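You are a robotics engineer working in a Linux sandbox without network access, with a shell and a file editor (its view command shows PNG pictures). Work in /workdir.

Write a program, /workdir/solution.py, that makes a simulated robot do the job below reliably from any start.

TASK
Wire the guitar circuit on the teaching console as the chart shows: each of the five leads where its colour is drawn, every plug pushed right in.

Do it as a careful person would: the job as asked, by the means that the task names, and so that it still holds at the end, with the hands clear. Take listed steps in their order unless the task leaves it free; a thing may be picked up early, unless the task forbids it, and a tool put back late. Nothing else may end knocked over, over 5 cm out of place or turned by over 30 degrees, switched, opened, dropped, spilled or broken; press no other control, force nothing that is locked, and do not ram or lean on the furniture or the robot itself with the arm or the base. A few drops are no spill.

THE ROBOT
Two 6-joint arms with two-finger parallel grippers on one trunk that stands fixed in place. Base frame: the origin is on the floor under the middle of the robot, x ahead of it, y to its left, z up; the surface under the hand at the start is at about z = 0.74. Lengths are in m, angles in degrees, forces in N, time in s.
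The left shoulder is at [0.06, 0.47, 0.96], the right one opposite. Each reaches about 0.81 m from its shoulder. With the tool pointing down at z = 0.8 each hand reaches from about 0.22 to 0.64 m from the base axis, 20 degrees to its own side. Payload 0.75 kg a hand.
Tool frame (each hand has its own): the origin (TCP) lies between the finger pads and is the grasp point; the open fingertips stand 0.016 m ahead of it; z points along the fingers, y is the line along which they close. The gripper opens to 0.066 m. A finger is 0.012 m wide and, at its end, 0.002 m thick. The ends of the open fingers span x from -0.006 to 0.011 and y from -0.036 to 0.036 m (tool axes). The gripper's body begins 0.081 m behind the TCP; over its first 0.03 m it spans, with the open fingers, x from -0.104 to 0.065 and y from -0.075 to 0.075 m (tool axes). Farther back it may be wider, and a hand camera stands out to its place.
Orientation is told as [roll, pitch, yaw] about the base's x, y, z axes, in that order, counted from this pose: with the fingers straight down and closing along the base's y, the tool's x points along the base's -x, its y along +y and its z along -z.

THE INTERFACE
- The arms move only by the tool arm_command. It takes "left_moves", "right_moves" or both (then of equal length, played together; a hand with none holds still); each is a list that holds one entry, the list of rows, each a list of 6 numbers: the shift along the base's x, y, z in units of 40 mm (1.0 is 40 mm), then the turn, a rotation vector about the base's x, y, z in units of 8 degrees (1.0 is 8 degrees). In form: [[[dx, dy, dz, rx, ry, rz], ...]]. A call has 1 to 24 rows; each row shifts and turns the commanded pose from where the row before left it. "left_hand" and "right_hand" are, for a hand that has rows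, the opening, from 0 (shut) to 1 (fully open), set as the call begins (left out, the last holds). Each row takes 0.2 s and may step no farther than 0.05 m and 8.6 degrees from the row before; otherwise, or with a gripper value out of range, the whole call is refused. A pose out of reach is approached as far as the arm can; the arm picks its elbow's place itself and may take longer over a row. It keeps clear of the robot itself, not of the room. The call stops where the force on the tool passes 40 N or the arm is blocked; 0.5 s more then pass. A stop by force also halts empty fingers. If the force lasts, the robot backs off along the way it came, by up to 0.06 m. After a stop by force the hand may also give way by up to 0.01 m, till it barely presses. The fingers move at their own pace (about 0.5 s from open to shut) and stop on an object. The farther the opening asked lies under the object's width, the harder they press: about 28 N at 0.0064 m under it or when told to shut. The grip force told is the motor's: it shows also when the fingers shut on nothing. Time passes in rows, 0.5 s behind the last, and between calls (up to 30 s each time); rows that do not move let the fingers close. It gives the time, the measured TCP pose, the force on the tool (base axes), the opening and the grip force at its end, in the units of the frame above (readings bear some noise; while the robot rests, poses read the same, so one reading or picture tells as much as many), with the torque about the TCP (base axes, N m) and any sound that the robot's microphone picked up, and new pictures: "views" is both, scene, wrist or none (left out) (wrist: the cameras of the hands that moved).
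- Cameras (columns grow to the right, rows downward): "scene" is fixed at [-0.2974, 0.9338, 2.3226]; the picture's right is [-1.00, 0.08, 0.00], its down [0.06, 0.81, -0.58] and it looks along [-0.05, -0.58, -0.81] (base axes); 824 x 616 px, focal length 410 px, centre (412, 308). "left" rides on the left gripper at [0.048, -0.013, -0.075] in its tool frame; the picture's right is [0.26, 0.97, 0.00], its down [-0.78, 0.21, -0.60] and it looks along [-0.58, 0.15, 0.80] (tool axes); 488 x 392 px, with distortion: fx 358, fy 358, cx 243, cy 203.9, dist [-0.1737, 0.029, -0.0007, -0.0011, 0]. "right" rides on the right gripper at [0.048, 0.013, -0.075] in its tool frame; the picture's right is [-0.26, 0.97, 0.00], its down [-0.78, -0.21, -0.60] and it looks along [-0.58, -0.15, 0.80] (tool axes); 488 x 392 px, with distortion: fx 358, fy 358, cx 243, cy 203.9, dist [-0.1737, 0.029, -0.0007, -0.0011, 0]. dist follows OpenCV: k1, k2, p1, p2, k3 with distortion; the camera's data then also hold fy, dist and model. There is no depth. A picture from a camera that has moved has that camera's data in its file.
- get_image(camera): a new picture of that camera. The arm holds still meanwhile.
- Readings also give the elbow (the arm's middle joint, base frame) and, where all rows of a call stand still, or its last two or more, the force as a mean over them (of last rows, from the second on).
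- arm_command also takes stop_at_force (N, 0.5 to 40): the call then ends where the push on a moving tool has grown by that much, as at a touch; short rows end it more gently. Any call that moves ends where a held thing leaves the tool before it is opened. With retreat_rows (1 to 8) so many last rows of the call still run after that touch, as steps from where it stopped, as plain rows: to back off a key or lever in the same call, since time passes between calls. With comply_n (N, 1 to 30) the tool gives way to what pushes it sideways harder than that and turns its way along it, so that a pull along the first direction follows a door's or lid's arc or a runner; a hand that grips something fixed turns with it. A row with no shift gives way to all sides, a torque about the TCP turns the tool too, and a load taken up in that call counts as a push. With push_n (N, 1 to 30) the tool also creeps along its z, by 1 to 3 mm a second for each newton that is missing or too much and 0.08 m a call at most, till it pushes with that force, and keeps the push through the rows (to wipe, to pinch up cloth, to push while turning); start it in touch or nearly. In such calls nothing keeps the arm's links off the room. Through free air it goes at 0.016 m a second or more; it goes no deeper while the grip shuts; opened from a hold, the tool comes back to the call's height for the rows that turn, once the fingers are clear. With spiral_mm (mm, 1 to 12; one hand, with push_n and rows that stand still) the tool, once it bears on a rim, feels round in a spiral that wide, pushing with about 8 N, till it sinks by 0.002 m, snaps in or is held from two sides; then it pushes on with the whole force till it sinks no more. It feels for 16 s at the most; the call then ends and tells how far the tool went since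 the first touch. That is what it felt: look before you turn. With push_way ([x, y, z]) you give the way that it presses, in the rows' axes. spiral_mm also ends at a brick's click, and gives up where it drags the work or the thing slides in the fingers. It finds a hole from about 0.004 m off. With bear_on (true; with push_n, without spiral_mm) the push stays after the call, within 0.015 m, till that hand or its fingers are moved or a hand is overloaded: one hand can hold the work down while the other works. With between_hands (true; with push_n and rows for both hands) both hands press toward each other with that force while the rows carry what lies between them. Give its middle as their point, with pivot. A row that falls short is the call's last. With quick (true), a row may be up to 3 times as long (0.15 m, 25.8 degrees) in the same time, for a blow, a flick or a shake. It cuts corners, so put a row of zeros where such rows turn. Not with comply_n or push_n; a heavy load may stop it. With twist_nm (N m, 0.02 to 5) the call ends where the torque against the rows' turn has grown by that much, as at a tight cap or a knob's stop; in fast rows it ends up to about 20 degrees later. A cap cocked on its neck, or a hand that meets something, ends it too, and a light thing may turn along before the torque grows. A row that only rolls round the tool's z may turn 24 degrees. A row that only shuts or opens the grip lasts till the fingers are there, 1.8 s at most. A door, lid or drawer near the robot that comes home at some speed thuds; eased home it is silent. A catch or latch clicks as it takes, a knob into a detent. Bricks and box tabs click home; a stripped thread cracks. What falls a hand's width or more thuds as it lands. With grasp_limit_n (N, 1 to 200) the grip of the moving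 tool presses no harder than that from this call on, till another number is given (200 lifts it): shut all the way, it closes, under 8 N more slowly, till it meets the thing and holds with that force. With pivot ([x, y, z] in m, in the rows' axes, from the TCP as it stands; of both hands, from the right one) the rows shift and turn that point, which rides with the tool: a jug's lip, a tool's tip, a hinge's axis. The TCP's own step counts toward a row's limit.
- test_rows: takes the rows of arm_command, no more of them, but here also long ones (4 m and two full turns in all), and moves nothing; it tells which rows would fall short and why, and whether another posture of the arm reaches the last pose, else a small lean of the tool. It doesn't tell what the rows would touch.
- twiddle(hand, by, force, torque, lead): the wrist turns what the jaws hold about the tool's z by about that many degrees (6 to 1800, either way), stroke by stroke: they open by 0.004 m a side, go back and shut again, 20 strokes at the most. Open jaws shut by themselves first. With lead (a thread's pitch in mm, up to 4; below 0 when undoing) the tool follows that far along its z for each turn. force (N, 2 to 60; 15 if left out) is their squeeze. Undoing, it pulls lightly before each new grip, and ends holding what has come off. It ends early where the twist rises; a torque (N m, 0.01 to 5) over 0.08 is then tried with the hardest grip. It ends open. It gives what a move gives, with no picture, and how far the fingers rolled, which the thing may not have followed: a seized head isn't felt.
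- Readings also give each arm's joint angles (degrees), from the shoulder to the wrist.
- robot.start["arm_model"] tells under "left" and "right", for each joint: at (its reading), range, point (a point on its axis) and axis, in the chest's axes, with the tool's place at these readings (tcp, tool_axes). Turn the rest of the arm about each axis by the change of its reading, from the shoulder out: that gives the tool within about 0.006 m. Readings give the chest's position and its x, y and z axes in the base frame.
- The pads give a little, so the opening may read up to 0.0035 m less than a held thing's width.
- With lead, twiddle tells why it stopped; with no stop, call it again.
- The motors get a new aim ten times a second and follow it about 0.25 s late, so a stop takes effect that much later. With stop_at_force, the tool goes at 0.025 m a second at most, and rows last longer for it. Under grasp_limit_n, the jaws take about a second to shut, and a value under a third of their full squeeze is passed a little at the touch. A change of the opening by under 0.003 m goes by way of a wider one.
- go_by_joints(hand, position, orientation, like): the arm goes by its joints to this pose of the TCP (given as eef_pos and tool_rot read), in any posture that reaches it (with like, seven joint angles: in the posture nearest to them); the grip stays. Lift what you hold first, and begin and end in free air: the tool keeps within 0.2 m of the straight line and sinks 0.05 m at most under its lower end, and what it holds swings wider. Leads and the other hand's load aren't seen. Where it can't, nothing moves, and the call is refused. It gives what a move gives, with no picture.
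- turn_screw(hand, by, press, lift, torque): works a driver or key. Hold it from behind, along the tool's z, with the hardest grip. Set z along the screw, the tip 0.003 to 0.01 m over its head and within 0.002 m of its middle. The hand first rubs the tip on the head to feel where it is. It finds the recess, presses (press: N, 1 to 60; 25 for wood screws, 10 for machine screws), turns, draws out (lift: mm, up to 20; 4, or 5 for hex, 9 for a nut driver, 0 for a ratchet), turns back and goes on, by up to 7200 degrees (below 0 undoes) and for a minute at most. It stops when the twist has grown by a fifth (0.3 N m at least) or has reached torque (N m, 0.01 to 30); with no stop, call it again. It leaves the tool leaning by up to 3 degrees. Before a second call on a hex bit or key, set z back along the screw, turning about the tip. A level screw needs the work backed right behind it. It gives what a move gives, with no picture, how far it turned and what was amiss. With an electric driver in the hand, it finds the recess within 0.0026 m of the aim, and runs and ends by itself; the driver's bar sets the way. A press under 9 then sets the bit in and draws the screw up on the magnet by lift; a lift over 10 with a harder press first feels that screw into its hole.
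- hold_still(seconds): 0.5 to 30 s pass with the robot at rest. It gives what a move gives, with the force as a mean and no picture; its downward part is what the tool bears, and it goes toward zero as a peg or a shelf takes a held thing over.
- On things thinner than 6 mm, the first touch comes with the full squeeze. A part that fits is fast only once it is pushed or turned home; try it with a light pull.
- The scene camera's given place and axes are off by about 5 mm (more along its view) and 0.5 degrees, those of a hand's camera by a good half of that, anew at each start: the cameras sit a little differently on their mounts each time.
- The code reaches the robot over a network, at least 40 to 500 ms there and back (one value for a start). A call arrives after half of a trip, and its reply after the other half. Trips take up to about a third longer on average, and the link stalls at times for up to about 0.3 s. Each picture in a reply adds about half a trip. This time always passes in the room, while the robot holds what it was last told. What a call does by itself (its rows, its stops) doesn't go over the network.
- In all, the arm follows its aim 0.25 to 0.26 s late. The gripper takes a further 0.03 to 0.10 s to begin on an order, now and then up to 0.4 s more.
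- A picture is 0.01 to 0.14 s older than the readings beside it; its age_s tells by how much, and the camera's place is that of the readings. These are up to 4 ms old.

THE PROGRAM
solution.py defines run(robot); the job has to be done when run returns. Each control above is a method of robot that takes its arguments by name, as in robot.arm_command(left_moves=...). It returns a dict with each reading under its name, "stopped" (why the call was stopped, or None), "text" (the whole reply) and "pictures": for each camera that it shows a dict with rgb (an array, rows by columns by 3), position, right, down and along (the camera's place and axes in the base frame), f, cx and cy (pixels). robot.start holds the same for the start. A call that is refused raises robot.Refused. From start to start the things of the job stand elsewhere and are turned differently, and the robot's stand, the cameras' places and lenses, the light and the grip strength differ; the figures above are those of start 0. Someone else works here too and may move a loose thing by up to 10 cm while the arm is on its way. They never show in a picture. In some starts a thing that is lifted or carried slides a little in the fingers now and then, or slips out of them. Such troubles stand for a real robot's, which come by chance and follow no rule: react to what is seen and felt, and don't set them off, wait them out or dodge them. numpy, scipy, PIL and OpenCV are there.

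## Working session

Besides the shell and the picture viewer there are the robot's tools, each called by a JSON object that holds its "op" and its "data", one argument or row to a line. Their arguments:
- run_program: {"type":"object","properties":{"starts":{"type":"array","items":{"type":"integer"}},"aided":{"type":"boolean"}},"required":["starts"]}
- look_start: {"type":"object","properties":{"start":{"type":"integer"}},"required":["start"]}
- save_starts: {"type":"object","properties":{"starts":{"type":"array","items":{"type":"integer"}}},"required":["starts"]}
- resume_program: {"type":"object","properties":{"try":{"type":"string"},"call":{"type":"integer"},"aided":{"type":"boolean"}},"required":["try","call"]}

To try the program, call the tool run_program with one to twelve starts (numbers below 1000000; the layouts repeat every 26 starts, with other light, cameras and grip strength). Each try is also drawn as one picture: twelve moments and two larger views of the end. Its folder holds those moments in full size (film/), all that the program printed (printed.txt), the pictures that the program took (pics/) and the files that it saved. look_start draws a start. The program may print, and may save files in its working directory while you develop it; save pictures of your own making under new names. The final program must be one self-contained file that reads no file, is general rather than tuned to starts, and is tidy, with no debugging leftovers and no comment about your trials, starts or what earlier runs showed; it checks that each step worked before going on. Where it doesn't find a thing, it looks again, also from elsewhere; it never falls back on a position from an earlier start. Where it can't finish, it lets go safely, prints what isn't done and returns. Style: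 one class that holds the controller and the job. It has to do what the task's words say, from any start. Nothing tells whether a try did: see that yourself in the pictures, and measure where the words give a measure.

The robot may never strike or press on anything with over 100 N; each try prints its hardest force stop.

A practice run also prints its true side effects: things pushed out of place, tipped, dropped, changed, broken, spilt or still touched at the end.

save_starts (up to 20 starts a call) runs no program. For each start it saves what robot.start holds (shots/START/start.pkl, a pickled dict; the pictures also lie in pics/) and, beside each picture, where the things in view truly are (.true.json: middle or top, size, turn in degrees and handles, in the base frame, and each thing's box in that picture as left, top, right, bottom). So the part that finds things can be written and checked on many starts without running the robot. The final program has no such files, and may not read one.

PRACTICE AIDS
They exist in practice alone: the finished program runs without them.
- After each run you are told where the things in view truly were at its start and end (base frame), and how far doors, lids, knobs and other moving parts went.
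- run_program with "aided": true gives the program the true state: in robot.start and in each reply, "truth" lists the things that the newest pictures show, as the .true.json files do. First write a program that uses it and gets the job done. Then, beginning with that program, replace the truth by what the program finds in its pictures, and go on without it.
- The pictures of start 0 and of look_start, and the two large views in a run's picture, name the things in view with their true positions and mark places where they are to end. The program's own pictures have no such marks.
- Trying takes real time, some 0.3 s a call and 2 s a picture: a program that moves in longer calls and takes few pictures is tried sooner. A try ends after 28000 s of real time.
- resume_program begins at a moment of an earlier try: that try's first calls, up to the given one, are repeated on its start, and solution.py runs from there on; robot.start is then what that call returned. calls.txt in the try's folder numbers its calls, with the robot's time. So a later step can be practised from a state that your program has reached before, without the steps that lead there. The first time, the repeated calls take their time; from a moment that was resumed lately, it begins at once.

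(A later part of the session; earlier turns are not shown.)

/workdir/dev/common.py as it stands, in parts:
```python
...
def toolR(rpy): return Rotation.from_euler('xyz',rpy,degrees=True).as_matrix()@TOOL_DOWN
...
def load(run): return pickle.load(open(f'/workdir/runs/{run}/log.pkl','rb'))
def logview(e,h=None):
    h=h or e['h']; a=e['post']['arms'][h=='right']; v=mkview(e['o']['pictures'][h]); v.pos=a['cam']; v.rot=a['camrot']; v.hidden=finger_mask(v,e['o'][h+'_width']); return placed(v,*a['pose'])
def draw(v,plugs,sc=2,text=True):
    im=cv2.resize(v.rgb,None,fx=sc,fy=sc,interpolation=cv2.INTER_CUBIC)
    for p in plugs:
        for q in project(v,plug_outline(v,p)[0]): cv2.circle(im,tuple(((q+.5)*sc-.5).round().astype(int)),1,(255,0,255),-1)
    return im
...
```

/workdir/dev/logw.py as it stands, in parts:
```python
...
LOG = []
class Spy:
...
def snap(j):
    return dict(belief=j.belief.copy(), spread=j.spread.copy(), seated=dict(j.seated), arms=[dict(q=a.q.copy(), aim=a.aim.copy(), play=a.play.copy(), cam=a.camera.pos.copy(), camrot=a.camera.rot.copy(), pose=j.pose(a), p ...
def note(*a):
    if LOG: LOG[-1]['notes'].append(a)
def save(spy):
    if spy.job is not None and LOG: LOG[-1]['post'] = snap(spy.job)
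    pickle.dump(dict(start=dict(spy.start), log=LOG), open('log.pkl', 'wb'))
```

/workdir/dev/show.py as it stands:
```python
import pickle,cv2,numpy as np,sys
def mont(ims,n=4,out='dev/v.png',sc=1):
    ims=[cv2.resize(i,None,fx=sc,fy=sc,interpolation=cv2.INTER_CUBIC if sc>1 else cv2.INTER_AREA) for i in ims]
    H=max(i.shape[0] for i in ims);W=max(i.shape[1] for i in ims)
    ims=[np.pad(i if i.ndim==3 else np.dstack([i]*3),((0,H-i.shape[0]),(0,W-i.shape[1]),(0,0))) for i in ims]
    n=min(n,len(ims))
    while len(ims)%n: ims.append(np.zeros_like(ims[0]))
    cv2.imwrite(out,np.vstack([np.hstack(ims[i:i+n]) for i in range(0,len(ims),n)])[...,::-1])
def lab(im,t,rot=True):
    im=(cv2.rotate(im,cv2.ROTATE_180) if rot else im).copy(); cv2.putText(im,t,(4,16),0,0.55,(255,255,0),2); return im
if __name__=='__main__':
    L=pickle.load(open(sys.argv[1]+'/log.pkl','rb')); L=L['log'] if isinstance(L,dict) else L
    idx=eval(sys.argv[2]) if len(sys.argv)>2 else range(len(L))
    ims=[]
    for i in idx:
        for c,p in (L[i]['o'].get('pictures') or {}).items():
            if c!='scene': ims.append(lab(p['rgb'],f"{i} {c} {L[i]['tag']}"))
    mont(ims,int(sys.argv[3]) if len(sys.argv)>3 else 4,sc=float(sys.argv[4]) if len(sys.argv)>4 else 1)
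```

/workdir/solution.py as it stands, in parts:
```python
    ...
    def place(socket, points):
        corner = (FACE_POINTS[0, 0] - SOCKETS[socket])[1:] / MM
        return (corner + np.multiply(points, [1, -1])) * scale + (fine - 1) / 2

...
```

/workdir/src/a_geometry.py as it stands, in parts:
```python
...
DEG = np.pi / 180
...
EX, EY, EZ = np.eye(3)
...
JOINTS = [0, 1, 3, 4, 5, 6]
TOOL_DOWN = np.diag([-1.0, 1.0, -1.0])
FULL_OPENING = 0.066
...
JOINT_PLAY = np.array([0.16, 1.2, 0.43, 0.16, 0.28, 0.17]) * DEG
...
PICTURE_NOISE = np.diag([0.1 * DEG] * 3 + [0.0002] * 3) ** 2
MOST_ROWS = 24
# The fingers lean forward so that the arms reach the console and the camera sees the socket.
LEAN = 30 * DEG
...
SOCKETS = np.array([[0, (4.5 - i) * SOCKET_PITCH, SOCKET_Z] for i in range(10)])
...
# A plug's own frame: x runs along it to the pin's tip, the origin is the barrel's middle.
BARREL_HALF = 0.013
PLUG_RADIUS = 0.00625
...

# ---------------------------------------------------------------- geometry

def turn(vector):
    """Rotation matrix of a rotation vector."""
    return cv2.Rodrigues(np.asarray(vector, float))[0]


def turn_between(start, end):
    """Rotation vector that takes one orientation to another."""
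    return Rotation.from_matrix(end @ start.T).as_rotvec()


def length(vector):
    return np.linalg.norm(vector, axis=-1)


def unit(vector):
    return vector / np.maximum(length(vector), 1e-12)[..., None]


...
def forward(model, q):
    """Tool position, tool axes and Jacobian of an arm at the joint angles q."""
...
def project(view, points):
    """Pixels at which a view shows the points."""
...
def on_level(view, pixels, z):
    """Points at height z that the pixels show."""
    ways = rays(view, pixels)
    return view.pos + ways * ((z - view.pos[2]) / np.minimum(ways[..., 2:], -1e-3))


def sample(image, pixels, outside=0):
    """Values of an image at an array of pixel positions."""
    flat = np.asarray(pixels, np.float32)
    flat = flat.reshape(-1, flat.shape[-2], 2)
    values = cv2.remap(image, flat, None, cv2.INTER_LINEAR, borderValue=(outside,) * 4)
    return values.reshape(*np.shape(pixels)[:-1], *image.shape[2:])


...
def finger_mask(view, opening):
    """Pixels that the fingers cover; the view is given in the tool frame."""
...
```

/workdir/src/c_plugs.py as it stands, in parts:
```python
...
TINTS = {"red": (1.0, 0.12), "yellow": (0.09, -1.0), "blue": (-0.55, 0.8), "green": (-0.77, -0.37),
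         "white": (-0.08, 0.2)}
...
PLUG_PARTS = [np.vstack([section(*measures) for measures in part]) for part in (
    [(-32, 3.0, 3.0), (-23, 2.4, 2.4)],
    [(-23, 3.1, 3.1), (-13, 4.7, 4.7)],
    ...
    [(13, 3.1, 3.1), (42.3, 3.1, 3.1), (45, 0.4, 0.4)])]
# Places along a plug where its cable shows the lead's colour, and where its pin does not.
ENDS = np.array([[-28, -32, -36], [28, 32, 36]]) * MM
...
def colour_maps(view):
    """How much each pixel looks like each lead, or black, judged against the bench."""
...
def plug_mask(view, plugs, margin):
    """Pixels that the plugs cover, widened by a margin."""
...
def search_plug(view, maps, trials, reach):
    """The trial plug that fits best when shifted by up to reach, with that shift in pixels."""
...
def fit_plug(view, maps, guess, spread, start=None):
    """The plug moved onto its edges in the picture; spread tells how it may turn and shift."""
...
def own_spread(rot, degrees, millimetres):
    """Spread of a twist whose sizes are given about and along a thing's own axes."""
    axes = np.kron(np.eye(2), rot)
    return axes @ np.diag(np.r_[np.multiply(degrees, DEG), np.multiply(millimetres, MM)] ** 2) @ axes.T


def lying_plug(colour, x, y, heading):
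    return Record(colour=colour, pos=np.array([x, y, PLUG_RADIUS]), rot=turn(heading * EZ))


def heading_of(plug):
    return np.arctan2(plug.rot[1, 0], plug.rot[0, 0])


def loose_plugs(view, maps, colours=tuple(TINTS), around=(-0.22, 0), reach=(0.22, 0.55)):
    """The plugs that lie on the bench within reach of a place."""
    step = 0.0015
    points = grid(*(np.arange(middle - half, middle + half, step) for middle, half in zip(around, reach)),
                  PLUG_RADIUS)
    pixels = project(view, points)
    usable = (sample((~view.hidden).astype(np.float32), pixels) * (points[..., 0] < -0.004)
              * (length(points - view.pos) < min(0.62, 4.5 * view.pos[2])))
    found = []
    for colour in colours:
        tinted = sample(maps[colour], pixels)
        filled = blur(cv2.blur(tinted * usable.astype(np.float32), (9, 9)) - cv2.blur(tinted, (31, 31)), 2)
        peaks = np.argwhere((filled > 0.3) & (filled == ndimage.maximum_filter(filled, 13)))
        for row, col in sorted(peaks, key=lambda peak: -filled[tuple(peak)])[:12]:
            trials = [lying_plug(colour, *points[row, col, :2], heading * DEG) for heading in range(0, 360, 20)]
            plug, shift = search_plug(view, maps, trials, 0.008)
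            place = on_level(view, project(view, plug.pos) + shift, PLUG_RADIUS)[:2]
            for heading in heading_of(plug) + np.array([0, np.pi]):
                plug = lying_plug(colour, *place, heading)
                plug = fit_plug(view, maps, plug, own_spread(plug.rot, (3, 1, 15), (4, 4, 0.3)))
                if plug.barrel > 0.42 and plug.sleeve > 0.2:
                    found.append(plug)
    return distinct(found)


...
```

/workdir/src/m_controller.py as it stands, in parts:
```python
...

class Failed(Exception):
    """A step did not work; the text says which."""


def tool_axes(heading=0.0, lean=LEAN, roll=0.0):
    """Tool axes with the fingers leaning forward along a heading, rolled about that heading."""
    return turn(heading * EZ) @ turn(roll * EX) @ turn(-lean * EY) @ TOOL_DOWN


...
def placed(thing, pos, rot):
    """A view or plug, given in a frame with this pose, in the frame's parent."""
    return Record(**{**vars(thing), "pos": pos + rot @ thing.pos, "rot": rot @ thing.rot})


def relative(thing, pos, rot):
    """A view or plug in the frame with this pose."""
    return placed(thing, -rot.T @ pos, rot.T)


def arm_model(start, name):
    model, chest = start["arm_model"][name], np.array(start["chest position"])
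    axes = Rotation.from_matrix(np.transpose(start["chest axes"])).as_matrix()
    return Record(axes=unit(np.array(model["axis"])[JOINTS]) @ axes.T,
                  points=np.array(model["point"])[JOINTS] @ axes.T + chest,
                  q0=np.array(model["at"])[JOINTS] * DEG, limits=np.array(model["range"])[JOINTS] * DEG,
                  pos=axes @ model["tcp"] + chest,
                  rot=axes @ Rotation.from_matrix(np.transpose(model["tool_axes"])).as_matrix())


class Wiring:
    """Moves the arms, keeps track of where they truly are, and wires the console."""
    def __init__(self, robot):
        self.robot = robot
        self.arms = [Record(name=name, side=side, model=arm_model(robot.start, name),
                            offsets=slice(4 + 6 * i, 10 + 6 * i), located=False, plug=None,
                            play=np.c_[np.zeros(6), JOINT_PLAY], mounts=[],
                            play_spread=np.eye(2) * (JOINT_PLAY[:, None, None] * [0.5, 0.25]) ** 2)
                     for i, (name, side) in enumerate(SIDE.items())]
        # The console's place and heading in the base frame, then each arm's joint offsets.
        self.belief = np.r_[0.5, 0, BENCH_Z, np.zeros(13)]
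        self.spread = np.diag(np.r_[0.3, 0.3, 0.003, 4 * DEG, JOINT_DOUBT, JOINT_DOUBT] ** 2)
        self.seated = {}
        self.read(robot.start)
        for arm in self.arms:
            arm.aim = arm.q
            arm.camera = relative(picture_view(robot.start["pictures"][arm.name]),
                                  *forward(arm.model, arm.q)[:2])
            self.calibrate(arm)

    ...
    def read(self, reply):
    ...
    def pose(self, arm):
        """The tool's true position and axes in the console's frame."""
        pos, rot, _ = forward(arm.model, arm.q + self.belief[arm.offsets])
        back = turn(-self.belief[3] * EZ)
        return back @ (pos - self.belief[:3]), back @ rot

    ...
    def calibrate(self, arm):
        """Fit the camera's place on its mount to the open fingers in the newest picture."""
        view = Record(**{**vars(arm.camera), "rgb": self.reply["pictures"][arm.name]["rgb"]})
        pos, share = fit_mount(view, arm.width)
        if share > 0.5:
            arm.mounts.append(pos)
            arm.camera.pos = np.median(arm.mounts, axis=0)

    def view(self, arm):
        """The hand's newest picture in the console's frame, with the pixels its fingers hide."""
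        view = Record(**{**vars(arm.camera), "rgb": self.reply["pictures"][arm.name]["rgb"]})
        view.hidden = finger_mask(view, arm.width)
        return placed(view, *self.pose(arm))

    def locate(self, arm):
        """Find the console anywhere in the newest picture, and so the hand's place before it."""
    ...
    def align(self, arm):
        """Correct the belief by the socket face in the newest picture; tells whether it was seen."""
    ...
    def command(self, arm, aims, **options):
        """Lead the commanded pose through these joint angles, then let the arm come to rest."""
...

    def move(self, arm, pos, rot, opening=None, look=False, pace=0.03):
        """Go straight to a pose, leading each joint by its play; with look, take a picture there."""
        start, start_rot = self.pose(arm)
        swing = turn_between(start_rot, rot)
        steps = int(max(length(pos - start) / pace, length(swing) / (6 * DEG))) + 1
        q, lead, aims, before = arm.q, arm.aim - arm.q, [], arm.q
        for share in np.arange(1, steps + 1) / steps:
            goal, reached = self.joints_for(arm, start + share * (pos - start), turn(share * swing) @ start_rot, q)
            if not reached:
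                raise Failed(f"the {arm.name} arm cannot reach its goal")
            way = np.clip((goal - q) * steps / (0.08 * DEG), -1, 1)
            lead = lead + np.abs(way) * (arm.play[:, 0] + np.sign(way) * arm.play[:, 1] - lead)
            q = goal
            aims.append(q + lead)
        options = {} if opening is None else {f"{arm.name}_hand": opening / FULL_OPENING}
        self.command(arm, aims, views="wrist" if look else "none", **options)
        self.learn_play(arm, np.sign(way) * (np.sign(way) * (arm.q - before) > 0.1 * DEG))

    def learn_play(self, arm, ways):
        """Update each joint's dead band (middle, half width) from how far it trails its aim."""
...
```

```bash
cd /workdir; python3 - <<'E'
p='src/a_geometry.py'; s=open(p).read()
a=s.index("BARREL_HALF = "); b=s.index("\n\n# ---------------------------------------------------------------- geometry")
s=s[:a]+'''BARREL_HALF = 0.014
PLUG_RADIUS = 0.0065
TIP_X = 0.044
TAIL_X = -0.024
PIN_LENGTH = TIP_X - BARREL_HALF
'''+s[b:]
s=s.replace("MOST_ROWS = 24\n","JOINT_STIFFNESS = np.array([183, 88, 66, 20, 30, 11])\nMOST_ROWS = 24\n")
open(p,'w').write(s)
p='src/c_plugs.py'; s=open(p).read()
a=s.index("    [(-32, 3.0"); b=s.index("# Places along a plug")
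s=s[:a]+'''    [(-33, 3.0, 3.0), (-24, 2.4, 2.4)],
    [(-24, 3.0, 3.0), (-14, 4.3, 4.3)],
    [(-14, 6.0, 2.3), (-13.5, 6.5, 2.8), (13.5, 6.5, 2.8), (14, 6.0, 2.3)],
    [(14, 3.2, 3.2), (41.9, 3.2, 3.2), (43.4, 2.2, 2.2), (44, 0.4, 0.4)])]
'''+s[b:]
s=s.replace('''def loose_plugs(''','''def tip_of(plug):
    return plug.pos + TIP_X * plug.rot[:, 0]


def loose_plugs(''')
open(p,'w').write(s)
p='src/m_controller.py'; s=open(p).read()
s=s.replace('''        """The hand's newest picture in the console's frame, with the pixels its fingers hide."""
        view = Record(**{**vars(arm.camera), "rgb": self.reply["pictures"][arm.name]["rgb"]})
        view.hidden = finger_mask(view, arm.width)
        return placed(view, *self.pose(arm))''','''        """The hand's newest picture in the console's frame, with what fingers and plugs hide."""
        view = Record(**{**vars(arm.camera), "rgb": self.reply["pictures"][arm.name]["rgb"]})
        view.fingers = finger_mask(view, arm.width)
        view = placed(view, *self.pose(arm))
        plugs = list(self.seated.values()) + ([self.held(arm)] if arm.plug else [])
        view.hidden = view.fingers | plug_mask(view, plugs, 3)
        return view

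    def held(self, arm):
        """The plug in the hand, in the console's frame."""
        return placed(arm.plug, *self.pose(arm))''')
s=s.replace('''    def move(self, arm, pos, rot, opening=None, look=False, pace=0.03):
        """Go straight to a pose, leading each joint by its play; with look, take a picture there."""''','''    def move(self, arm, pos, rot, opening=None, look=False, pace=0.03, push=None):
        """Go straight to a pose, leading each joint by its play; with look, take a picture there.

        With push, the joints also lead by as much as presses the held plug on with that force.
        """''')
s=s.replace('''        q, lead, aims, before = arm.q, arm.aim - arm.q, [], arm.q
''','''        q, aims, before = arm.q, [], arm.q
        lead = np.clip(arm.aim - arm.strain - arm.q, *(arm.play @ [[1, 1], [-1, 1]]).T)
        arm.strain = np.zeros(6)
        if push:
            force = turn(self.belief[3] * EZ) @ (push * EX)
            wrench = np.r_[force, np.cross(forward(arm.model, q)[1] @ arm.plug.pos, force)]
            arm.strain = wrench @ forward(arm.model, q)[2] / JOINT_STIFFNESS
''')
s=s.replace("aims.append(q + lead)","aims.append(q + lead + arm.strain)")
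s=s.replace('''        self.learn_play(arm, np.sign(way) * (np.sign(way) * (arm.q - before) > 0.1 * DEG))''','''        if push is None:
            self.learn_play(arm, np.sign(way) * (np.sign(way) * (arm.q - before) > 0.1 * DEG))''')
s=s.replace("located=False, plug=None,","located=False, plug=None, strain=np.zeros(6),")
s=s.replace("        self.seated = {}\n","        self.chart, self.loose, self.seated = None, [], {}\n")
s=s.replace('''                arm.aim = arm.q
                raise Failed(f"the {arm.name} arm was stopped")''','''                arm.aim = arm.q
                arm.play_spread[:, 0, 0] += JOINT_PLAY ** 2
                raise Failed(f"the {arm.name} arm was stopped")''')
s=s.rstrip()+"\n"
open(p,'w').write(s)
E
cat > src/n_job.py <<'E'

    def grip(self, arm, opening, look=False):
        """Set the fingers' opening with the arm at rest."""
        self.read(self.robot.arm_command(**{f"{arm.name}_moves": [[[0.0] * 6] * 2],
                                            f"{arm.name}_hand": opening / FULL_OPENING},
                                         views="wrist" if look else "none"))

    def travel(self, arm, pos, rot, **options):
        """Take the empty hand to a pose over the height of the plugs, the other hand out of its way."""
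        for other in self.arms:
            if other is not arm and not other.parked:
                self.park(other)
        arm.parked = False
        self.move(arm, pos, rot, pace=0.04, **options)

    def park(self, arm):
        rot = turn(-self.belief[3] * EZ)
        self.move(arm, rot @ (PARKING * [1, arm.side, 1] - self.belief[:3]), rot @ tool_axes(0, 10 * DEG), pace=0.04)
        arm.parked = True

    # ------------------------------------------------------------ looking

    def look_from(self, arm, x, y, z, heading, lean):
        """Take a picture from a lookout, given for the left hand."""
        self.travel(arm, np.array([x, arm.side * y, z]), tool_axes(arm.side * heading * DEG, lean * DEG),
                    opening=FULL_OPENING, look=True)
        self.calibrate(arm)

    def find_face(self, arm):
        return (arm.located or self.locate(arm)) and self.align(arm)

    def survey(self, arm, lookout):
        """Look over the bench and bring the list of loose plugs up to date."""
        self.look_from(arm, *lookout)
        if self.find_face(arm):
            self.note_plugs(self.view(arm))

    def note_plugs(self, view, colours=tuple(TINTS), **region):
        seen = loose_plugs(view, colour_maps(view), colours, **region)
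        self.loose = [plug for plug in self.loose if plug.colour not in colours or not in_plain_sight(view, plug)]
        for colour in colours:
            fresh = [plug for plug in seen if plug.colour == colour]
            older = [plug for plug in self.loose if plug.colour == colour
                     and all(length(plug.pos - other.pos) > 0.017 for other in fresh)]
            missing = 2 - sum(plug.colour == colour for plug in self.seated.values())
            self.loose = [plug for plug in self.loose if plug.colour != colour] + (fresh + older)[:missing]

    # ------------------------------------------------------------ picking up

    def pick(self, arm, plug):
        """Take a loose plug by its barrel."""
        self.travel(arm, *grasp_pose(plug, 0.025, 0.06), opening=GRASP_OPENING, look=True)
        self.align(arm)
        view = self.view(arm)
        found = loose_plugs(view, colour_maps(view), [plug.colour], plug.pos[:2], (0.03, 0.03))
        self.loose = [each for each in self.loose if each is not plug]
        if not found:
            raise Failed(f"the {plug.colour} plug is no longer there")
        plug = min(found, key=lambda each: length(each.pos - plug.pos))
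        note("hover", vars(plug))
        self.move(arm, *grasp_pose(plug, 0.005, 0.017), look=True)
        self.align(arm)
        view = self.view(arm)
        maps = colour_maps(view)
        guess = lying_plug(plug.colour, *plug.pos[:2], heading_of(plug))
        start, shift = search_plug(view, maps, [guess], 0.005)
        start = lying_plug(plug.colour, *on_level(view, project(view, start.pos) + shift, PLUG_RADIUS)[:2], heading_of(plug))
        plug = fit_plug(view, maps, start, own_spread(start.rot, (3, 1, 5), (3, 3, 1)))
        note("near", vars(plug))
        if plug.barrel < 0.3:
            raise Failed(f"the {plug.colour} plug is no longer there")
        pos, rot = grasp_pose(plug)
        self.move(arm, pos, rot, pace=0.01)
        if length(self.pose(arm)[0] - pos) > 0.0015:
            self.move(arm, pos, rot)
        note("grasp", self.pose(arm)[0] - pos)
        self.grip(arm, 0)
        if not 0.0105 < arm.width < 0.0138:
            raise Failed(f"the fingers missed the {plug.colour} plug")
        pos, rot = self.pose(arm)
        arm.plug = relative(lying_plug(plug.colour, *plug.pos[:2], heading_of(plug)), pos, rot)
        arm.plug.pos[1] = 0
        arm.plug.rot = turn(np.arctan2(-arm.plug.rot[2, 0], arm.plug.rot[0, 0]) * EY) @ TOOL_DOWN @ turn(np.pi * EY) @ TOOL_DOWN

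    def watch_plug(self, arm):
        """Find how the plug sits between the fingers in the newest picture, and align the hand."""
        if arm.width < 0.009:
            raise Failed(f"the {arm.plug.colour} plug slipped out")
        view = self.view(arm)
        view.hidden = view.fingers
        maps = colour_maps(view)
        view = Record(**{**vars(arm.camera), "rgb": view.rgb, "hidden": np.zeros_like(view.fingers)})
        guess = squared(arm.plug)
        spread = own_spread(guess.rot, (2, 4, 0.7), (3, 0.3, 2))
        plug = fit_plug(view, maps, guess, spread)
        arm.plug = plug
        ok = self.align(arm)
        note("held", vars(plug), ok)

    def bring_tip(self, arm, tip, rot, **options):
        """Move the held plug so that it has these axes and its tip is at this place."""
        tool_rot = rot @ arm.plug.rot.T
        self.move(arm, tip - tool_rot @ tip_of(arm.plug), tool_rot, **options)

    # ------------------------------------------------------------ plugging in

    def carry(self, arm, socket, rot):
        plug = self.held(arm)
        tip = tip_of(plug)
        if tip[0] > -0.055:
            tip = tip + (-0.055 - tip[0]) * EX
            self.bring_tip(arm, tip + 0.004 * EZ, plug.rot)
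        self.bring_tip(arm, np.r_[tip[:2], CARRY_Z], plug.rot, look=True)
        self.watch_plug(arm)
        self.bring_tip(arm, np.r_[-0.055, SOCKETS[socket][1], CARRY_Z], rot)

    def approach(self, arm, socket, rot):
        hole = SOCKETS[socket]
        for gap, rise in ((0.04, 0.012), (0.022, 0.004), (0.011, 0), (0.004, 0)):
            self.bring_tip(arm, hole + [-gap, 0, rise], rot, look=True, pace=0.01)
            self.watch_plug(arm)
            note("tip", tip_of(self.held(arm)) - hole, turn_between(rot, self.held(arm).rot))
        for _ in range(4):
            error = tip_of(self.held(arm)) - hole
            if length(error[1:]) < 0.0008:
                break
            self.bring_tip(arm, hole + min(error[0] + 0.0005, -0.002) * EX, rot)
            note("tip", tip_of(self.held(arm)) - hole, turn_between(rot, self.held(arm).rot))

    def push_home(self, arm, socket, rot):
        hole, force, snapped, still = SOCKETS[socket], 0.0, False, 0
        for _ in range(45):
            plug = self.held(arm)
            tip = tip_of(plug)
            depth = tip[0]
            step = 0.003 if depth < 0.009 else 0.002
            pull = 1.0 if depth < 0.003 else 0.3
            goal = tip + pull * (hole - tip) * [0, 1, 1] + step * EX
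            self.bring_tip(arm, goal, turn(pull * turn_between(plug.rot, rot)) @ plug.rot,
                           push=force, look=True)
            snapped = snapped or "snap" in str(self.reply.get("heard"))
            now = tip_of(self.held(arm))
            gained = now[0] - depth
            note("push", now - hole, turn_between(rot, self.held(arm).rot), force, snapped)
            if now[0] < 0.007 and (force > 7 or length((now - hole)[1:]) > 0.0035):
                raise Failed("missed")
            still = still + 1 if gained < 0.0003 else 0
            if snapped and still >= 2:
                return
            force = np.clip(force + 1800 * (0.8 * step - gained), 0, 24)
        raise Failed("jammed")

    def let_go(self, arm):
        pos, rot = self.pose(arm)
        self.move(arm, pos, rot, push=0)
        self.grip(arm, 0.023)
        plug, arm.plug = self.held(arm), None
        self.move(arm, pos - 0.045 * rot[:, 2], rot, look=True, pace=0.015)
        return plug

    def plug_in(self, arm, socket, roll):
        rot = turn(-arm.side * roll * EX)
        self.carry(arm, socket, rot)
        self.approach(arm, socket, rot)
        self.push_home(arm, socket, rot)
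        plug = self.let_go(arm)
        self.seated[socket] = Record(colour=plug.colour, pos=SOCKETS[socket] - BARREL_HALF * EX, rot=rot)
        self.align(arm)
        view = self.view(arm)
        view.hidden = view.fingers
        fit = fit_plug(view, colour_maps(view), self.seated[socket], own_spread(rot, (8, 1, 1), (4, 0.5, 0.5)))
        note("seated", vars(fit))
E
python3 - <<'E'
p='/workdir/src/n_job.py'; s=open(p).read()
a=s.index("        arm.plug = relative(lying_plug("); b=s.index("    def watch_plug")
s=s[:a]+"        arm.plug = squared(relative(plug, pos, rot))\n\n"+s[b:]
open(p,'w').write(s)
p='/workdir/src/m_controller.py'; s=open(p).read()
s=s.replace('''def arm_model(''','''def squared(plug):
    """A plug, given in the tool frame, as the flat pads hold it: in the middle and square to them."""
    along = unit(plug.rot[:, 0] * [1, 0, 1])
    across = EY * np.sign(plug.rot[1, 1])
    return Record(colour=plug.colour, pos=plug.pos * [1, 0, 1], rot=np.c_[along, across, np.cross(along, across)])


def grasp_pose(plug, back=0.0, up=0.0):
    """The tool's pose for taking a lying plug, or one so far behind and above it."""
    heading = heading_of(plug)
    return plug.pos + turn(heading * EZ) @ [-0.004 - back, 0, 0.0128 + up], tool_axes(heading)


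def in_plain_sight(view, plug):
    pixels = project(view, plug.pos + np.outer([TAIL_X, 0, BARREL_HALF], plug.rot[:, 0]))
    return sample((~view.hidden).astype(np.float32), pixels).min() > 0.99 and length(plug.pos - view.pos) < 0.5


def arm_model(''')
s=s.replace("located=False, plug=None,","located=False, parked=False, plug=None,")
s=s.replace('''class Failed(''','''PARKING = np.array([0.27, 0.36, 0.99])
# The left hand's lookouts (x, y, z, heading, lean); the right hand's mirror them.
BENCH_LOOKOUTS = [(-0.25, 0.15, 0.30, -14, 20), (-0.30, 0.26, 0.30, 0, 10), (-0.22, 0.03, 0.25, -20, 15)]
CHART_LOOKOUTS = [(-0.16, 0.07, 0.27, -14, 66)]
GRASP_OPENING = 0.026
CARRY_Z = 0.058


class Failed(''')
open(p,'w').write(s)
E
cat > dev/s3.py <<'E'
def run(robot):
    spy = Spy(robot); t0=time.time()
    try:
        j = spy.job = Wiring(spy); L,R = j.arms
        j.find_face(L)
        j.survey(L, BENCH_LOOKOUTS[0]); j.survey(R, BENCH_LOOKOUTS[0])
        print(len(j.loose))
        for a,c,sel,k,roll in ((R,'white',max,6,15),(R,'green',min,8,0),(L,'red',min,2,15)):
            p=sel((p for p in j.loose if p.colour==c),key=lambda p:p.pos[1])
            j.pick(a,p); j.plug_in(a,k,roll*DEG); j.survey(a,BENCH_LOOKOUTS[0]); print(c,k,len(LOG),len(j.loose),round(time.time()-t0))
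    except Failed as e: print('FAILED',e,len(LOG))
    finally: save(spy)
E
cat > mk.sh <<'E'
#!/bin/sh
cd /workdir; cat src/*.py dev/logw.py $1 > solution.py; python3 -c "import ast;ast.parse(open('solution.py').read())"
E
chmod +x mk.sh; ./mk.sh dev/s3.py
```

```text
(no output)
```

{"op": "run_program", "data": {
  "starts": [0],
  "aided": true
}}

```text
start 0: the program ran to its end; ended at 46 s after 18 calls; force stops 0; side effects: wc white lead a is still touched; picture: runs/016_start0/film.png
truly, at the start (base frame, m): red lead middle [0.275, 0.134, 0.743]; red plug middle [0.401, 0.179, 0.746], turned -82.0 degrees; red plug middle [0.409, 0.125, 0.746], turned -82.0 degrees; yellow lead middle [0.319, 0.356, 0.743]; yellow plug middle [0.449, 0.326, 0.746], turned -115.0 degrees; yellow plug middle [0.427, 0.277, 0.746], turned -115.0 degrees; blue lead middle [0.344, 0.058, 0.743]; blue plug middle [0.476, 0.08, 0.746], turned -92.0 degrees; blue plug middle [0.474, 0.026, 0.746], turned -92.0 degrees; green lead middle [0.31, -0.146, 0.743]; green plug middle [0.442, -0.164, 0.746], turned -109.0 degrees; green plug middle [0.424, -0.215, 0.746], turned -109.0 degrees; white lead middle [0.31, -0.043, 0.743]; white plug middle [0.439, -0.008, 0.746], turned -86.0 degrees; white plug middle [0.442, -0.062, 0.746], turned -86.0 degrees
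truly, at the end (base frame, m): red lead middle [0.275, 0.134, 0.743]; red plug middle [0.401, 0.179, 0.746], turned -82.0 degrees; red plug middle [0.409, 0.125, 0.746], turned -82.0 degrees; yellow lead middle [0.319, 0.356, 0.743]; yellow plug middle [0.449, 0.326, 0.746], turned -115.0 degrees; yellow plug middle [0.427, 0.277, 0.746], turned -115.0 degrees; blue lead middle [0.344, 0.058, 0.743]; blue plug middle [0.476, 0.08, 0.746], turned -92.0 degrees; blue plug middle [0.474, 0.026, 0.746], turned -92.0 degrees; green lead middle [0.31, -0.146, 0.743]; green plug middle [0.442, -0.164, 0.746], turned -109.0 degrees; green plug middle [0.424, -0.215, 0.746], turned -109.0 degrees; white lead middle [0.352, -0.035, 0.752]; white plug middle [0.506, -0.039, 0.774], turned -90.0 degrees; white plug middle [0.443, -0.062, 0.746], turned -76.0 degrees; wiring chart middle [0.82, 0.063, 0.873], turned -79.0 degrees
10
FAILED missed 18
```

```bash
cd /workdir/dev; cat > lg.py <<'E'
from common import *
import sys
def fmt(n):
    out=[]
    for a in n:
        if isinstance(a,dict):
            out.append(f"{a['colour']} {a['pos']*1e3} r{turn_between(tool_axes().T if n[0]=='held' else np.eye(3),a['rot'])/DEG} b{a.get('barrel',0):.2f} s{a.get('sleeve',0):.2f}")
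        elif isinstance(a,np.ndarray): out.append(str((a*(1e3 if a is n[1] else 1/DEG)).round(1)))
        elif isinstance(a,float): out.append(f'{a:.1f}')
        else: out.append(str(a))
    return ' '.join(out)
def truth_near(e):
    a=e['post']['arms'][e['h']=='right']; p=np.array(e['o'][e['h']+'_eef_pos'])
    T=[t for t in e['o'].get('truth',[]) if t['name'].endswith(' plug') and length(t['centre']-p)<.04]
    if not T or not a['plug']: return ''
    t=min(T,key=lambda t:length(t['centre']-p)); return f"T{np.array(t['centre'])*1e3} {t['yaw']+90:.0f} {t['tilt']}"
if __name__=='__main__':
    D=load(sys.argv[1]); L=D['log']; idx=eval(sys.argv[2]) if len(sys.argv)>2 else range(len(L))
    for i in idx:
        if i>=len(L): break
        e=L[i]; o=e['o']; h=e['h']
        print(i,h[0],'/'.join(t.split(':')[0] for t in e['tags'][:-2][-2:]),np.array(o[h+'_force']).round(0),round(o[h+'_width']*1e3,1),o.get('heard') or '',o['stopped'] or '',truth_near(e),'|',' ; '.join(fmt(n) for n in e['notes']))
E
python3 lg.py 016_start0; cat > sh.py <<'E'
from common import *
D=load(sys.argv[1]); L=D['log']; ims=[]
for i in eval(sys.argv[2]):
    e=L[i]
    if e['h'] not in (e['o'].get('pictures') or {}): continue
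    v=logview(e); a=e['post']['arms'][e['h']=='right']; ps=list(e['post']['seated'].values())
    if a['plug']: ps.append(placed(Record(**a['plug']),*a['pose']))
    ps+=[Record(**n[1]) for n in e['notes'] if n[0] in('hover','near','seated')]+e['post'].get('loose',[])*(e['o'][e['h']+'_width']>.05)
    v.rgb=(255*(v.rgb/255.)**.75).astype(np.uint8)
    im=draw(v,[p for p in ps if (p.pos-v.pos)@v.rot[:,2]>.05])
    for s in SOCKETS:
        for q in project(v,s+.00725*np.c_[np.zeros(16),np.cos(np.arange(16)*np.pi/8),np.sin(np.arange(16)*np.pi/8)]):
            if abs(q).max()<2000: cv2.circle(im,tuple(((q+.5)*2-.5).round().astype(int)),1,(0,255,0),-1)
    im=cv2.rotate(im,cv2.ROTATE_180)
    if len(sys.argv)>5: im=im[100:700,280:700]
    sc=float(sys.argv[4])/2; ims.append(lab(cv2.resize(im,None,fx=sc,fy=sc,interpolation=cv2.INTER_AREA),f"{i} {e['h'][0]} {e['tags'][:-2][-1].split(':')[0] if e['tags'][:-2] else ''}",False))
mont(ims,int(sys.argv[3]),'v.png')
E
sed -i 's/seated=dict(j.seated),/seated=dict(j.seated), loose=list(j.loose),/' logw.py; python3 sh.py 016_start0 "range(5,18)" 6 1.5 c
```

```text
Traceback (most recent call last):
  File "/workdir/dev/lg.py", line 1, in <module>
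    from common import *
  File "/workdir/dev/common.py", line 3, in <module>
    for f in sorted(glob.glob('/workdir/src/*.py')): exec(compile(open(f).read(),f,'exec'))
                                                          ~~~~~~~^^^^^^^^^^^^^^^^^^^^^^^^^
  File "/workdir/src/n_job.py", line 2
    def grip(self, arm, opening, look=False):
IndentationError: unexpected indent
Traceback (most recent call last):
  File "/workdir/dev/sh.py", line 1, in <module>
    from common import *
  File "/workdir/dev/common.py", line 3, in <module>
    for f in sorted(glob.glob('/workdir/src/*.py')): exec(compile(open(f).read(),f,'exec'))
                                                          ~~~~~~~^^^^^^^^^^^^^^^^^^^^^^^^^
  File "/workdir/src/n_job.py", line 2
    def grip(self, arm, opening, look=False):
IndentationError: unexpected indent
```

```bash
cd /workdir/dev; python3 - <<'E'
s=open('common.py').read()
s=s.replace("for f in sorted(glob.glob('/workdir/src/*.py')): exec(compile(open(f).read(),f,'exec'))","SRC=''.join(open(f).read() for f in sorted(glob.glob('/workdir/src/*.py'))); open('/tmp/all.py','w').write(SRC); exec(compile(SRC,'/tmp/all.py','exec'))\ndef note(*a): pass")
open('common.py','w').write(s)
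E
python3 lg.py 016_start0;  python3 sh.py 016_start0 "range(5,18)" 6 1.5 c
```

```text
0 r travel/park [4. 4. 3.] 65.9    | 
1 l look_from/travel [ 5. -7.  2.] 65.9    | 
2 l travel/park [ 4. -4.  1.] 65.9    | 
3 r look_from/travel [-3. -6. -3.] 65.9    | 
4 r pick/travel [-4. -8.  2.] 25.9    | hover white [-110.68  -48.06    6.49] r[ 0.59 -0.25  3.54] b0.84 s0.75
5 r pick [-5. -8.  3.] 25.9    | near white [-109.82  -48.03    6.41] r[ 0.42 -0.39  3.52] b0.83 s0.77
6 r pick [-6. -8.  4.] 26.1    | 
7 r pick [-4. -6.  4.] 26.2    | grasp [ 2.6 -0.3  0.6]
8 r  [-1. -2.  3.] 12.1   T[439.  -7. 747.] 4 90 | 
9 r carry/bring_tip [-1. -1. -5.] 12.1   T[436.  -8. 780.] 4 89 | held white [ 5.21 -0.39 12.52] r[ 0.64  0.02 -0.46] b0.57 s0.94 True
10 r carry/bring_tip [ 5.  9. -3.] 12.1   T[454. -40. 801.] 0 90 | 
11 r approach/bring_tip [-6. -7.  1.] 12.1   T[464. -39. 785.] 0 92 | held white [ 5.14 -0.37 12.92] r[ 0.42 -2.92 -0.28] b0.64 s0.95 True ; tip [-40.1   2.7  13.5] [ 0.6 -2.9 -0.8]
12 r approach/bring_tip [-6. -6.  1.] 12.1   T[481. -43. 775.] 0 89 | held white [ 5.31 -0.32 12.68] r[ 0.15 -2.87 -0.08] b0.67 s0.92 True ; tip [-23.4  -0.5   1.9] [0.2 0.1 0.1]
13 r approach/bring_tip [-6. -7.  1.] 12.1   T[492. -43. 772.] 0 88 | held white [ 5.3  -0.31 12.65] r[-0.19 -3.16 -0.01] b0.71 s0.92 True ; tip [-11.9  -0.2  -0.7] [0.4 0.1 0.3]
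14 r approach/bring_tip [-6. -7.  1.] 12.1   T[501. -45. 772.] -1 88 | held white [ 5.45 -0.31 12.52] r[ 0.17 -2.51 -0.02] b0.74 s0.92 True ; tip [-3.1 -2.4 -1.1] [-0.3  0.6 -0.2]
15 r approach/bring_tip [-4. -4.  3.] 12.1   T[502. -45. 771.] 0 89 | tip [-2.4 -2.  -2. ] [-0.3  0.5 -0. ]
16 r approach/bring_tip [-1. -2. -2.] 12.1   T[502. -43. 772.] 0 89 | tip [-2.  -0.5 -0.6] [-0.2 -0.  -0.2]
17 r push_home/bring_tip [-8. -6.  2.] 12.1   T[506. -39. 774.] 0 89 | push [1.6 4.2 1.2] [ 0.7 -0.2  0.4] 0.0 False
```

```bash
cd /workdir/dev; cat > jq.py <<'E'
from common import *
D=load(sys.argv[1]); L=D['log']
f=lambda v:' '.join(f'{x:6.2f}' for x in v)
for i in eval(sys.argv[2]):
    e=L[i]; k=e['h']=='right'; a=e['post']['arms'][k]; b=L[i-1]['post']['arms'][k]; M=arm_model(D['start'],e['h'])
    tau=forward(M,a['q'])[2].T@np.r_[e['o'][e['h']+'_force'],e['o'][e['h']+'_moment']]
    print(f'{i:3d} daim',f((a['aim']-b['aim'])/DEG),'| dq',f((a['q']-b['q'])/DEG),'| lead',f((a['aim']-a['q'])/DEG),'| tau',f(-tau))
    if len(sys.argv)>3: print('    mid ',f(a['play'][:,0]/DEG),'| hw',f(a['play'][:,1]/DEG))
E
python3 jq.py 016_start0 "range(3,18)" 1
```

```text
  3 daim  33.79  35.42 -39.48 -11.47   2.86  21.79 | dq  35.26  35.32 -38.60 -12.01   2.02  23.08 | lead  -0.12   0.98   0.08  -0.50  -0.81   0.57 | tau   0.03  -0.72  -2.41  -0.40  -1.25   0.02
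    mid    0.00   0.52   0.56  -0.35  -1.12   0.50 | hw   0.05   0.47   0.48   0.17   0.31   0.10
  4 daim  -3.68  38.23 -17.19 -18.60 -22.74  24.76 | dq  -3.41  37.50 -14.08 -19.68 -24.49  25.91 | lead  -0.39   1.71  -3.03   0.57   0.94  -0.58 | tau   0.72  -0.03  -2.16  -0.29  -1.67  -0.04
    mid   -0.29   1.22  -2.50   0.71   1.11  -0.65 | hw   0.07   0.48   0.48   0.17   0.20   0.10
  5 daim  -1.48   7.24  -6.20  -0.69  -1.52  -0.38 | dq  -1.71   7.02  -5.62  -0.58  -1.93  -0.04 | lead  -0.16   1.93  -3.61   0.45   1.35  -0.92 | tau   0.65  -0.24  -2.25  -0.34  -1.73  -0.05
    mid   -0.15   1.44  -3.08   0.63   1.52  -0.78 | hw   0.07   0.48   0.48   0.17   0.20   0.12
  6 daim  -0.29   2.71  -1.79  -0.97  -0.91   0.86 | dq  -0.54   2.57  -1.83  -0.36  -0.87  -0.06 | lead   0.09   2.07  -3.58  -0.15   1.31  -0.00 | tau   0.25   0.06  -2.41  -0.41  -1.87  -0.03
    mid    0.02   1.57  -3.09   0.16   1.51  -0.35 | hw   0.07   0.48   0.48   0.17   0.20   0.23
  7 daim   0.31   0.13  -0.01  -0.47  -0.01   0.54 | dq   0.22   0.26  -0.15  -1.37  -0.06   1.28 | lead   0.18   1.94  -3.44   0.75   1.37  -0.74 | tau   0.34   0.35  -1.66  -0.22  -1.43   0.01
    mid    0.06   1.49  -2.99   0.68   1.51  -0.74 | hw   0.09   0.48   0.48   0.17   0.20   0.20
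  8 daim   0.00   0.00   0.00   0.00   0.00   0.00 | dq   0.04   0.00  -0.00  -0.09  -0.24   0.01 | lead   0.14   1.94  -3.43   0.84   1.61  -0.75 | tau   0.21   1.34   0.15   0.08  -0.51  -0.01
    mid    0.06   1.49  -2.99   0.68   1.51  -0.74 | hw   0.09   0.48   0.48   0.17   0.20   0.20
  9 daim   0.00  -6.53   0.06   2.91   4.62  -4.47 | dq   0.02  -3.69  -0.40   3.44   4.32  -4.97 | lead   0.12  -0.90  -2.98   0.31   1.91  -0.25 | tau  -0.03  -2.72  -1.67  -0.37  -0.11   0.01
    mid    0.06   0.38  -2.54   0.27   1.67  -0.19 | hw   0.09   1.25   0.48   0.10   0.23   0.14
 10 daim  -6.28 -11.22  21.09  -2.58 -23.06  11.79 | dq  -6.14 -10.87  18.96  -2.64 -21.76  11.67 | lead  -0.02  -1.25  -0.85   0.37   0.61  -0.13 | tau  -1.21  -0.47   2.16   0.08   1.30  -0.01
    mid    0.06   0.02  -1.51   0.45   0.89  -0.26 | hw   0.09   1.26   0.64   0.09   0.27   0.14
 11 daim  -1.44   5.06  -2.78   1.12  -1.65  -2.16 | dq  -1.18   2.75  -1.63   0.36  -2.00  -0.94 | lead  -0.29   1.06  -2.00   1.12   0.95  -1.35 | tau  -0.10  -0.92  -2.82  -0.29  -1.17   0.02
    mid   -0.09  -0.13  -1.41   0.86   1.17  -0.95 | hw   0.09   1.20   0.60   0.17   0.27   0.23
 12 daim  -2.66   2.67  -4.97  10.75   2.56 -12.61 | dq  -2.70   2.68  -4.57  10.42   1.76 -12.49 | lead  -0.24   1.04  -2.41   1.45   1.75  -1.47 | tau  -0.27  -0.51  -2.35  -0.23  -1.04   0.01
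    mid   -0.14  -0.15  -1.79   1.24   1.44  -1.21 | hw   0.09   1.20   0.60   0.17   0.29   0.23
 13 daim  -0.92   1.70  -2.99   1.38   1.07  -2.28 | dq  -1.07   1.68  -2.95   2.55   1.07  -3.51 | lead  -0.09   1.07  -2.45   0.28   1.74  -0.24 | tau   0.34  -0.74  -2.65  -0.16  -1.31  -0.00
    mid   -0.05  -0.13  -1.84   0.31   1.45  -0.22 | hw   0.09   1.20   0.60   0.17   0.29   0.23
 14 daim  -0.51   1.00  -2.21   0.69   1.34  -1.22 | dq  -0.66   0.95  -1.88   0.08   1.04  -0.57 | lead   0.06   1.11  -2.78   0.88   2.04  -0.89 | tau   0.36  -1.13  -2.88  -0.15  -1.44   0.03
    mid    0.05  -0.09  -2.11   0.60   1.69  -0.54 | hw   0.09   1.20   0.60   0.17   0.29   0.23
 15 daim   0.27   0.03   0.84  -1.37  -1.25   1.34 | dq  -0.04   0.17  -0.11  -0.04  -0.17  -0.19 | lead   0.37   0.97  -1.83  -0.44   0.95   0.63 | tau   0.30   0.61  -0.96  -0.12  -0.85  -0.08
    mid    0.15  -0.17  -2.11   0.15   1.45  -0.05 | hw   0.13   1.20   0.60   0.32   0.42   0.34
 16 daim   0.08  -2.11   0.14  -0.51  -0.32   0.46 | dq   0.24   0.03  -0.08  -1.13  -0.14   1.21 | lead   0.21  -1.17  -1.60   0.18   0.77  -0.11 | tau   0.34  -1.74  -1.52  -0.07  -0.60   0.02
    mid    0.12  -0.17  -2.11   0.35   1.27  -0.29 | hw   0.12   1.20   0.60   0.30   0.44   0.32
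 17 daim  -0.53   2.43  -1.69   1.27   0.06  -1.57 | dq  -0.27   0.40  -0.96   1.43  -0.57  -1.68 | lead  -0.04   0.86  -2.33   0.02   1.39   0.00 | tau  -0.56  -0.95  -2.98  -0.29  -1.63   0.02
    mid    0.12  -0.17  -2.11   0.35   1.27  -0.29 | hw   0.12   1.20   0.60   0.30   0.44   0.32
```

```bash
cd /workdir/dev; cat > jq2.py <<'E'
from common import *
D=load('016_start0'); L=D['log']; M=arm_model(D['start'],'right'); print(D['start']['arm_model']['right'])
f=lambda v:' '.join(f'{x:7.2f}' for x in v)
for i in range(3,18):
    e=L[i]; a=e['post']['arms'][1]; r=np.array(e['o']['right_joint angles'])[JOINTS]
    p,R,_=forward(M,r*DEG)
    print(i,f(r),'|',f(a['q']/DEG-r),'|',f((p-e['o']['right_eef_pos'])*1e3),f(turn_between(R,toolR(e['o']['right_tool_rot']))/DEG), e['o']['time'],len(e['k']['right_moves'][0]))
E
python3 jq2.py
```

```text
{'at': [61.38, 22.6, 0.0, 61.66, 0.03, 96.53, 61.29], 'range': [[-175.0, 175.0], [-104.0, 70.0], [0.0, 0.0], [2.0, 178.0], [-175.0, 175.0], [-105.0, 126.0], [-175.0, 175.0]], 'point': [[0.06, -0.47, -0.0481], [0.06, -0.47, 0.0], [0.06, -0.47, 0.0], [0.1416, -0.3205, 0.2541], [0.2369, -0.1458, 0.2741], [0.2845, -0.0585, 0.2841], [0.2838, -0.0597, 0.1793]], 'axis': [[0.0, 0.0, 1.0], [-0.8778, 0.479, 0.0], [0.0, 0.0, 0.0], [-0.8778, 0.479, 0.0], [0.4766, 0.8734, 0.1], [-0.8779, 0.4789, 0.0005], [-0.007, -0.0118, -0.9999]], 'slides': [False, False, False, False, False, False, False], 'tcp': [0.2832, -0.0609, 0.0843], 'tool_axes': [[-1.0, -0.0008, 0.0062], [-0.0008, 0.9999, -0.0118], [-0.0062, -0.0118, -0.9999]]}
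3   65.80    5.80   91.20  -16.40   72.10   54.70 |    0.07   -0.01   -0.01   -0.07    0.06    0.09 |    0.28    0.00   -0.18   -0.03   -0.04   -0.02 18.3 9
4   62.40   43.30   77.10  -36.20   47.70   80.70 |    0.05   -0.01    0.01    0.06   -0.03   -0.00 |    0.55   -0.38    0.02    0.05    0.04    0.04 26.2 8
5   60.70   50.30   71.40  -36.70   45.80   80.60 |    0.04    0.00    0.09   -0.02   -0.06    0.06 |    0.55   -0.01    0.50   -0.01    0.03    0.03 28.4 3
6   60.20   52.90   69.60  -37.00   44.80   80.60 |   -0.00   -0.03    0.07   -0.08    0.06   -0.00 |   -0.02    0.50    0.00   -0.12   -0.03    0.01 30.2 3
7   60.40   53.10   69.50  -38.50   44.80   82.00 |    0.01    0.03    0.02    0.04   -0.00   -0.13 |    0.32    0.08    0.50   -0.09    0.05    0.10 31.1 2
8   60.40   53.20   69.50  -38.50   44.50   81.90 |    0.06   -0.06    0.01   -0.05    0.06   -0.01 |    0.30   -0.28   -0.63   -0.03   -0.05    0.06 32.3 2
9   60.40   49.40   69.20  -35.10   48.80   77.00 |    0.07    0.05   -0.08   -0.00    0.08   -0.09 |    0.46   -0.45    0.06   -0.09   -0.01    0.10 33.5 3
10   54.30   38.60   88.10  -37.70   27.10   88.50 |    0.03   -0.02   -0.02   -0.04    0.02    0.08 |    0.08   -0.30   -0.38    0.05   -0.03   -0.02 35.9 4
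11   53.20   41.40   86.40  -37.50   25.10   87.70 |   -0.04   -0.07    0.05    0.12    0.02   -0.06 |   -0.10    0.41   -0.31    0.03    0.06   -0.08 37.0 3
12   50.40   44.10   81.80  -26.80   26.90   75.00 |    0.05   -0.09    0.08   -0.15   -0.01    0.15 |    0.34   -0.16   -0.52    0.01   -0.07    0.02 39.1 4
13   49.40   45.70   78.90  -24.50   28.00   71.80 |   -0.02   -0.01    0.03    0.10   -0.04   -0.16 |    0.04    0.04    0.06    0.00    0.01    0.08 41.0 3
14   48.70   46.70   77.00  -24.20   29.00   71.00 |    0.02   -0.06    0.05   -0.12   -0.00    0.08 |    0.07   -0.00   -0.37   -0.02   -0.06    0.03 42.6 2
15   48.70   46.90   76.90  -24.40   28.90   71.00 |   -0.02   -0.08    0.03    0.04   -0.07   -0.11 |   -0.17   -0.16   -0.73    0.06   -0.06    0.08 44.3 2
16   48.90   46.90   76.90  -25.30   28.60   71.90 |    0.02   -0.05   -0.05   -0.19    0.09    0.19 |   -0.31   -0.08   -0.79   -0.01   -0.10   -0.07 45.2 2
17   48.60   47.30   75.80  -24.00   28.20   70.30 |    0.05   -0.05    0.09   -0.07   -0.08    0.11 |    0.47   -0.29   -0.13    0.05   -0.02    0.02 46.2 2
```

```bash
cd /workdir; cat > dev/s4.py <<'E'
def run(robot):
    spy = Spy(robot)
    f=lambda v:' '.join(f'{x:6.2f}' for x in v)
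    try:
        j = spy.job = Wiring(spy); L,R = j.arms; j.belief[:2]=[.538,.04]
        j.park(L); a=R
        def show(t):
            o=j.reply; tau=forward(a.model,a.q)[2].T@np.r_[o['right_force'],o['right_moment']]
            print(f"{t:8s}{o['time']:6.1f} q",f(np.array(o['right_joint angles'])[JOINTS]),'| lead',f((a.aim-a.q)/DEG),'| tau',f(-tau),'|',f((forward(a.model,a.aim)[0]-forward(a.model,a.q)[0])*1e3))
        def hold(n=2,s=1):
            for _ in range(n): j.read(spy.hold_still(seconds=s)); show('  hold')
        show('start'); hold(1)
        A=np.array([-.25,-.15,.3]),tool_axes(14*DEG,20*DEG); B=np.array([-.07,-.0825,.08]),tool_axes(0,30*DEG,15*DEG)
        for P in (A,B,A,B):
            j.move(a,*P); show('move'); hold(1)
        for k in (3,4,2,0):
            for d in (2,-2):
                j.command(a,[a.aim+np.eye(6)[k]*d*DEG]); show(f'j{k} {d}'); hold(1)
        j.command(a,[a.aim+np.array([0,0,0,4,0,-4])*DEG]); show('46'); hold(3,.5)
        j.command(a,[a.aim+np.array([0,0,0,0,0,0])*DEG]); show('zero'); j.command(a,[a.aim]); show('zero')
    except Failed as e: print('FAILED',e,len(LOG))
    finally: save(spy)
E
dev/mk.sh dev/s4.py
```

```text
bash: dev/mk.sh: No such file or directory
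```

{"op": "run_program", "data": {
  "starts": [0],
  "aided": true
}}

```text
start 0: the program ran to its end; ended at 47 s after 19 calls; force stops 0; side effects: wc white lead a is still touched; picture: runs/017_start0/film.png
truly, at the start (base frame, m): red lead middle [0.275, 0.134, 0.743]; red plug middle [0.401, 0.179, 0.746], turned -82.0 degrees; red plug middle [0.409, 0.125, 0.746], turned -82.0 degrees; yellow lead middle [0.319, 0.356, 0.743]; yellow plug middle [0.449, 0.326, 0.746], turned -115.0 degrees; yellow plug middle [0.427, 0.277, 0.746], turned -115.0 degrees; blue lead middle [0.344, 0.058, 0.743]; blue plug middle [0.476, 0.08, 0.746], turned -92.0 degrees; blue plug middle [0.474, 0.026, 0.746], turned -92.0 degrees; green lead middle [0.31, -0.146, 0.743]; green plug middle [0.442, -0.164, 0.746], turned -109.0 degrees; green plug middle [0.424, -0.215, 0.746], turned -109.0 degrees; white lead middle [0.31, -0.043, 0.743]; white plug middle [0.439, -0.008, 0.746], turned -86.0 degrees; white plug middle [0.442, -0.062, 0.746], turned -86.0 degrees
truly, at the end (base frame, m): red lead middle [0.275, 0.134, 0.743]; red plug middle [0.401, 0.179, 0.746], turned -82.0 degrees; red plug middle [0.409, 0.125, 0.746], turned -82.0 degrees; yellow lead middle [0.319, 0.356, 0.743]; yellow plug middle [0.449, 0.326, 0.746], turned -115.0 degrees; yellow plug middle [0.427, 0.277, 0.746], turned -115.0 degrees; blue lead middle [0.344, 0.058, 0.743]; blue plug middle [0.476, 0.08, 0.746], turned -92.0 degrees; blue plug middle [0.474, 0.026, 0.746], turned -92.0 degrees; green lead middle [0.31, -0.146, 0.743]; green plug middle [0.442, -0.164, 0.746], turned -109.0 degrees; green plug middle [0.424, -0.215, 0.746], turned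 -109.0 degrees; white lead middle [0.351, -0.036, 0.75]; white plug middle [0.505, -0.044, 0.77], turned -91.0 degrees; white plug middle [0.443, -0.062, 0.746], turned -77.0 degrees; wiring chart middle [0.82, 0.063, 0.873], turned -79.0 degrees
10
FAILED missed 19
```

```bash
cd /workdir; mv mk.sh dev/mk.sh; dev/mk.sh dev/s4.py; tail -3 solution.py
```

```text
        j.command(a,[a.aim+np.array([0,0,0,0,0,0])*DEG]); show('zero'); j.command(a,[a.aim]); show('zero')
    except Failed as e: print('FAILED',e,len(LOG))
    finally: save(spy)
```

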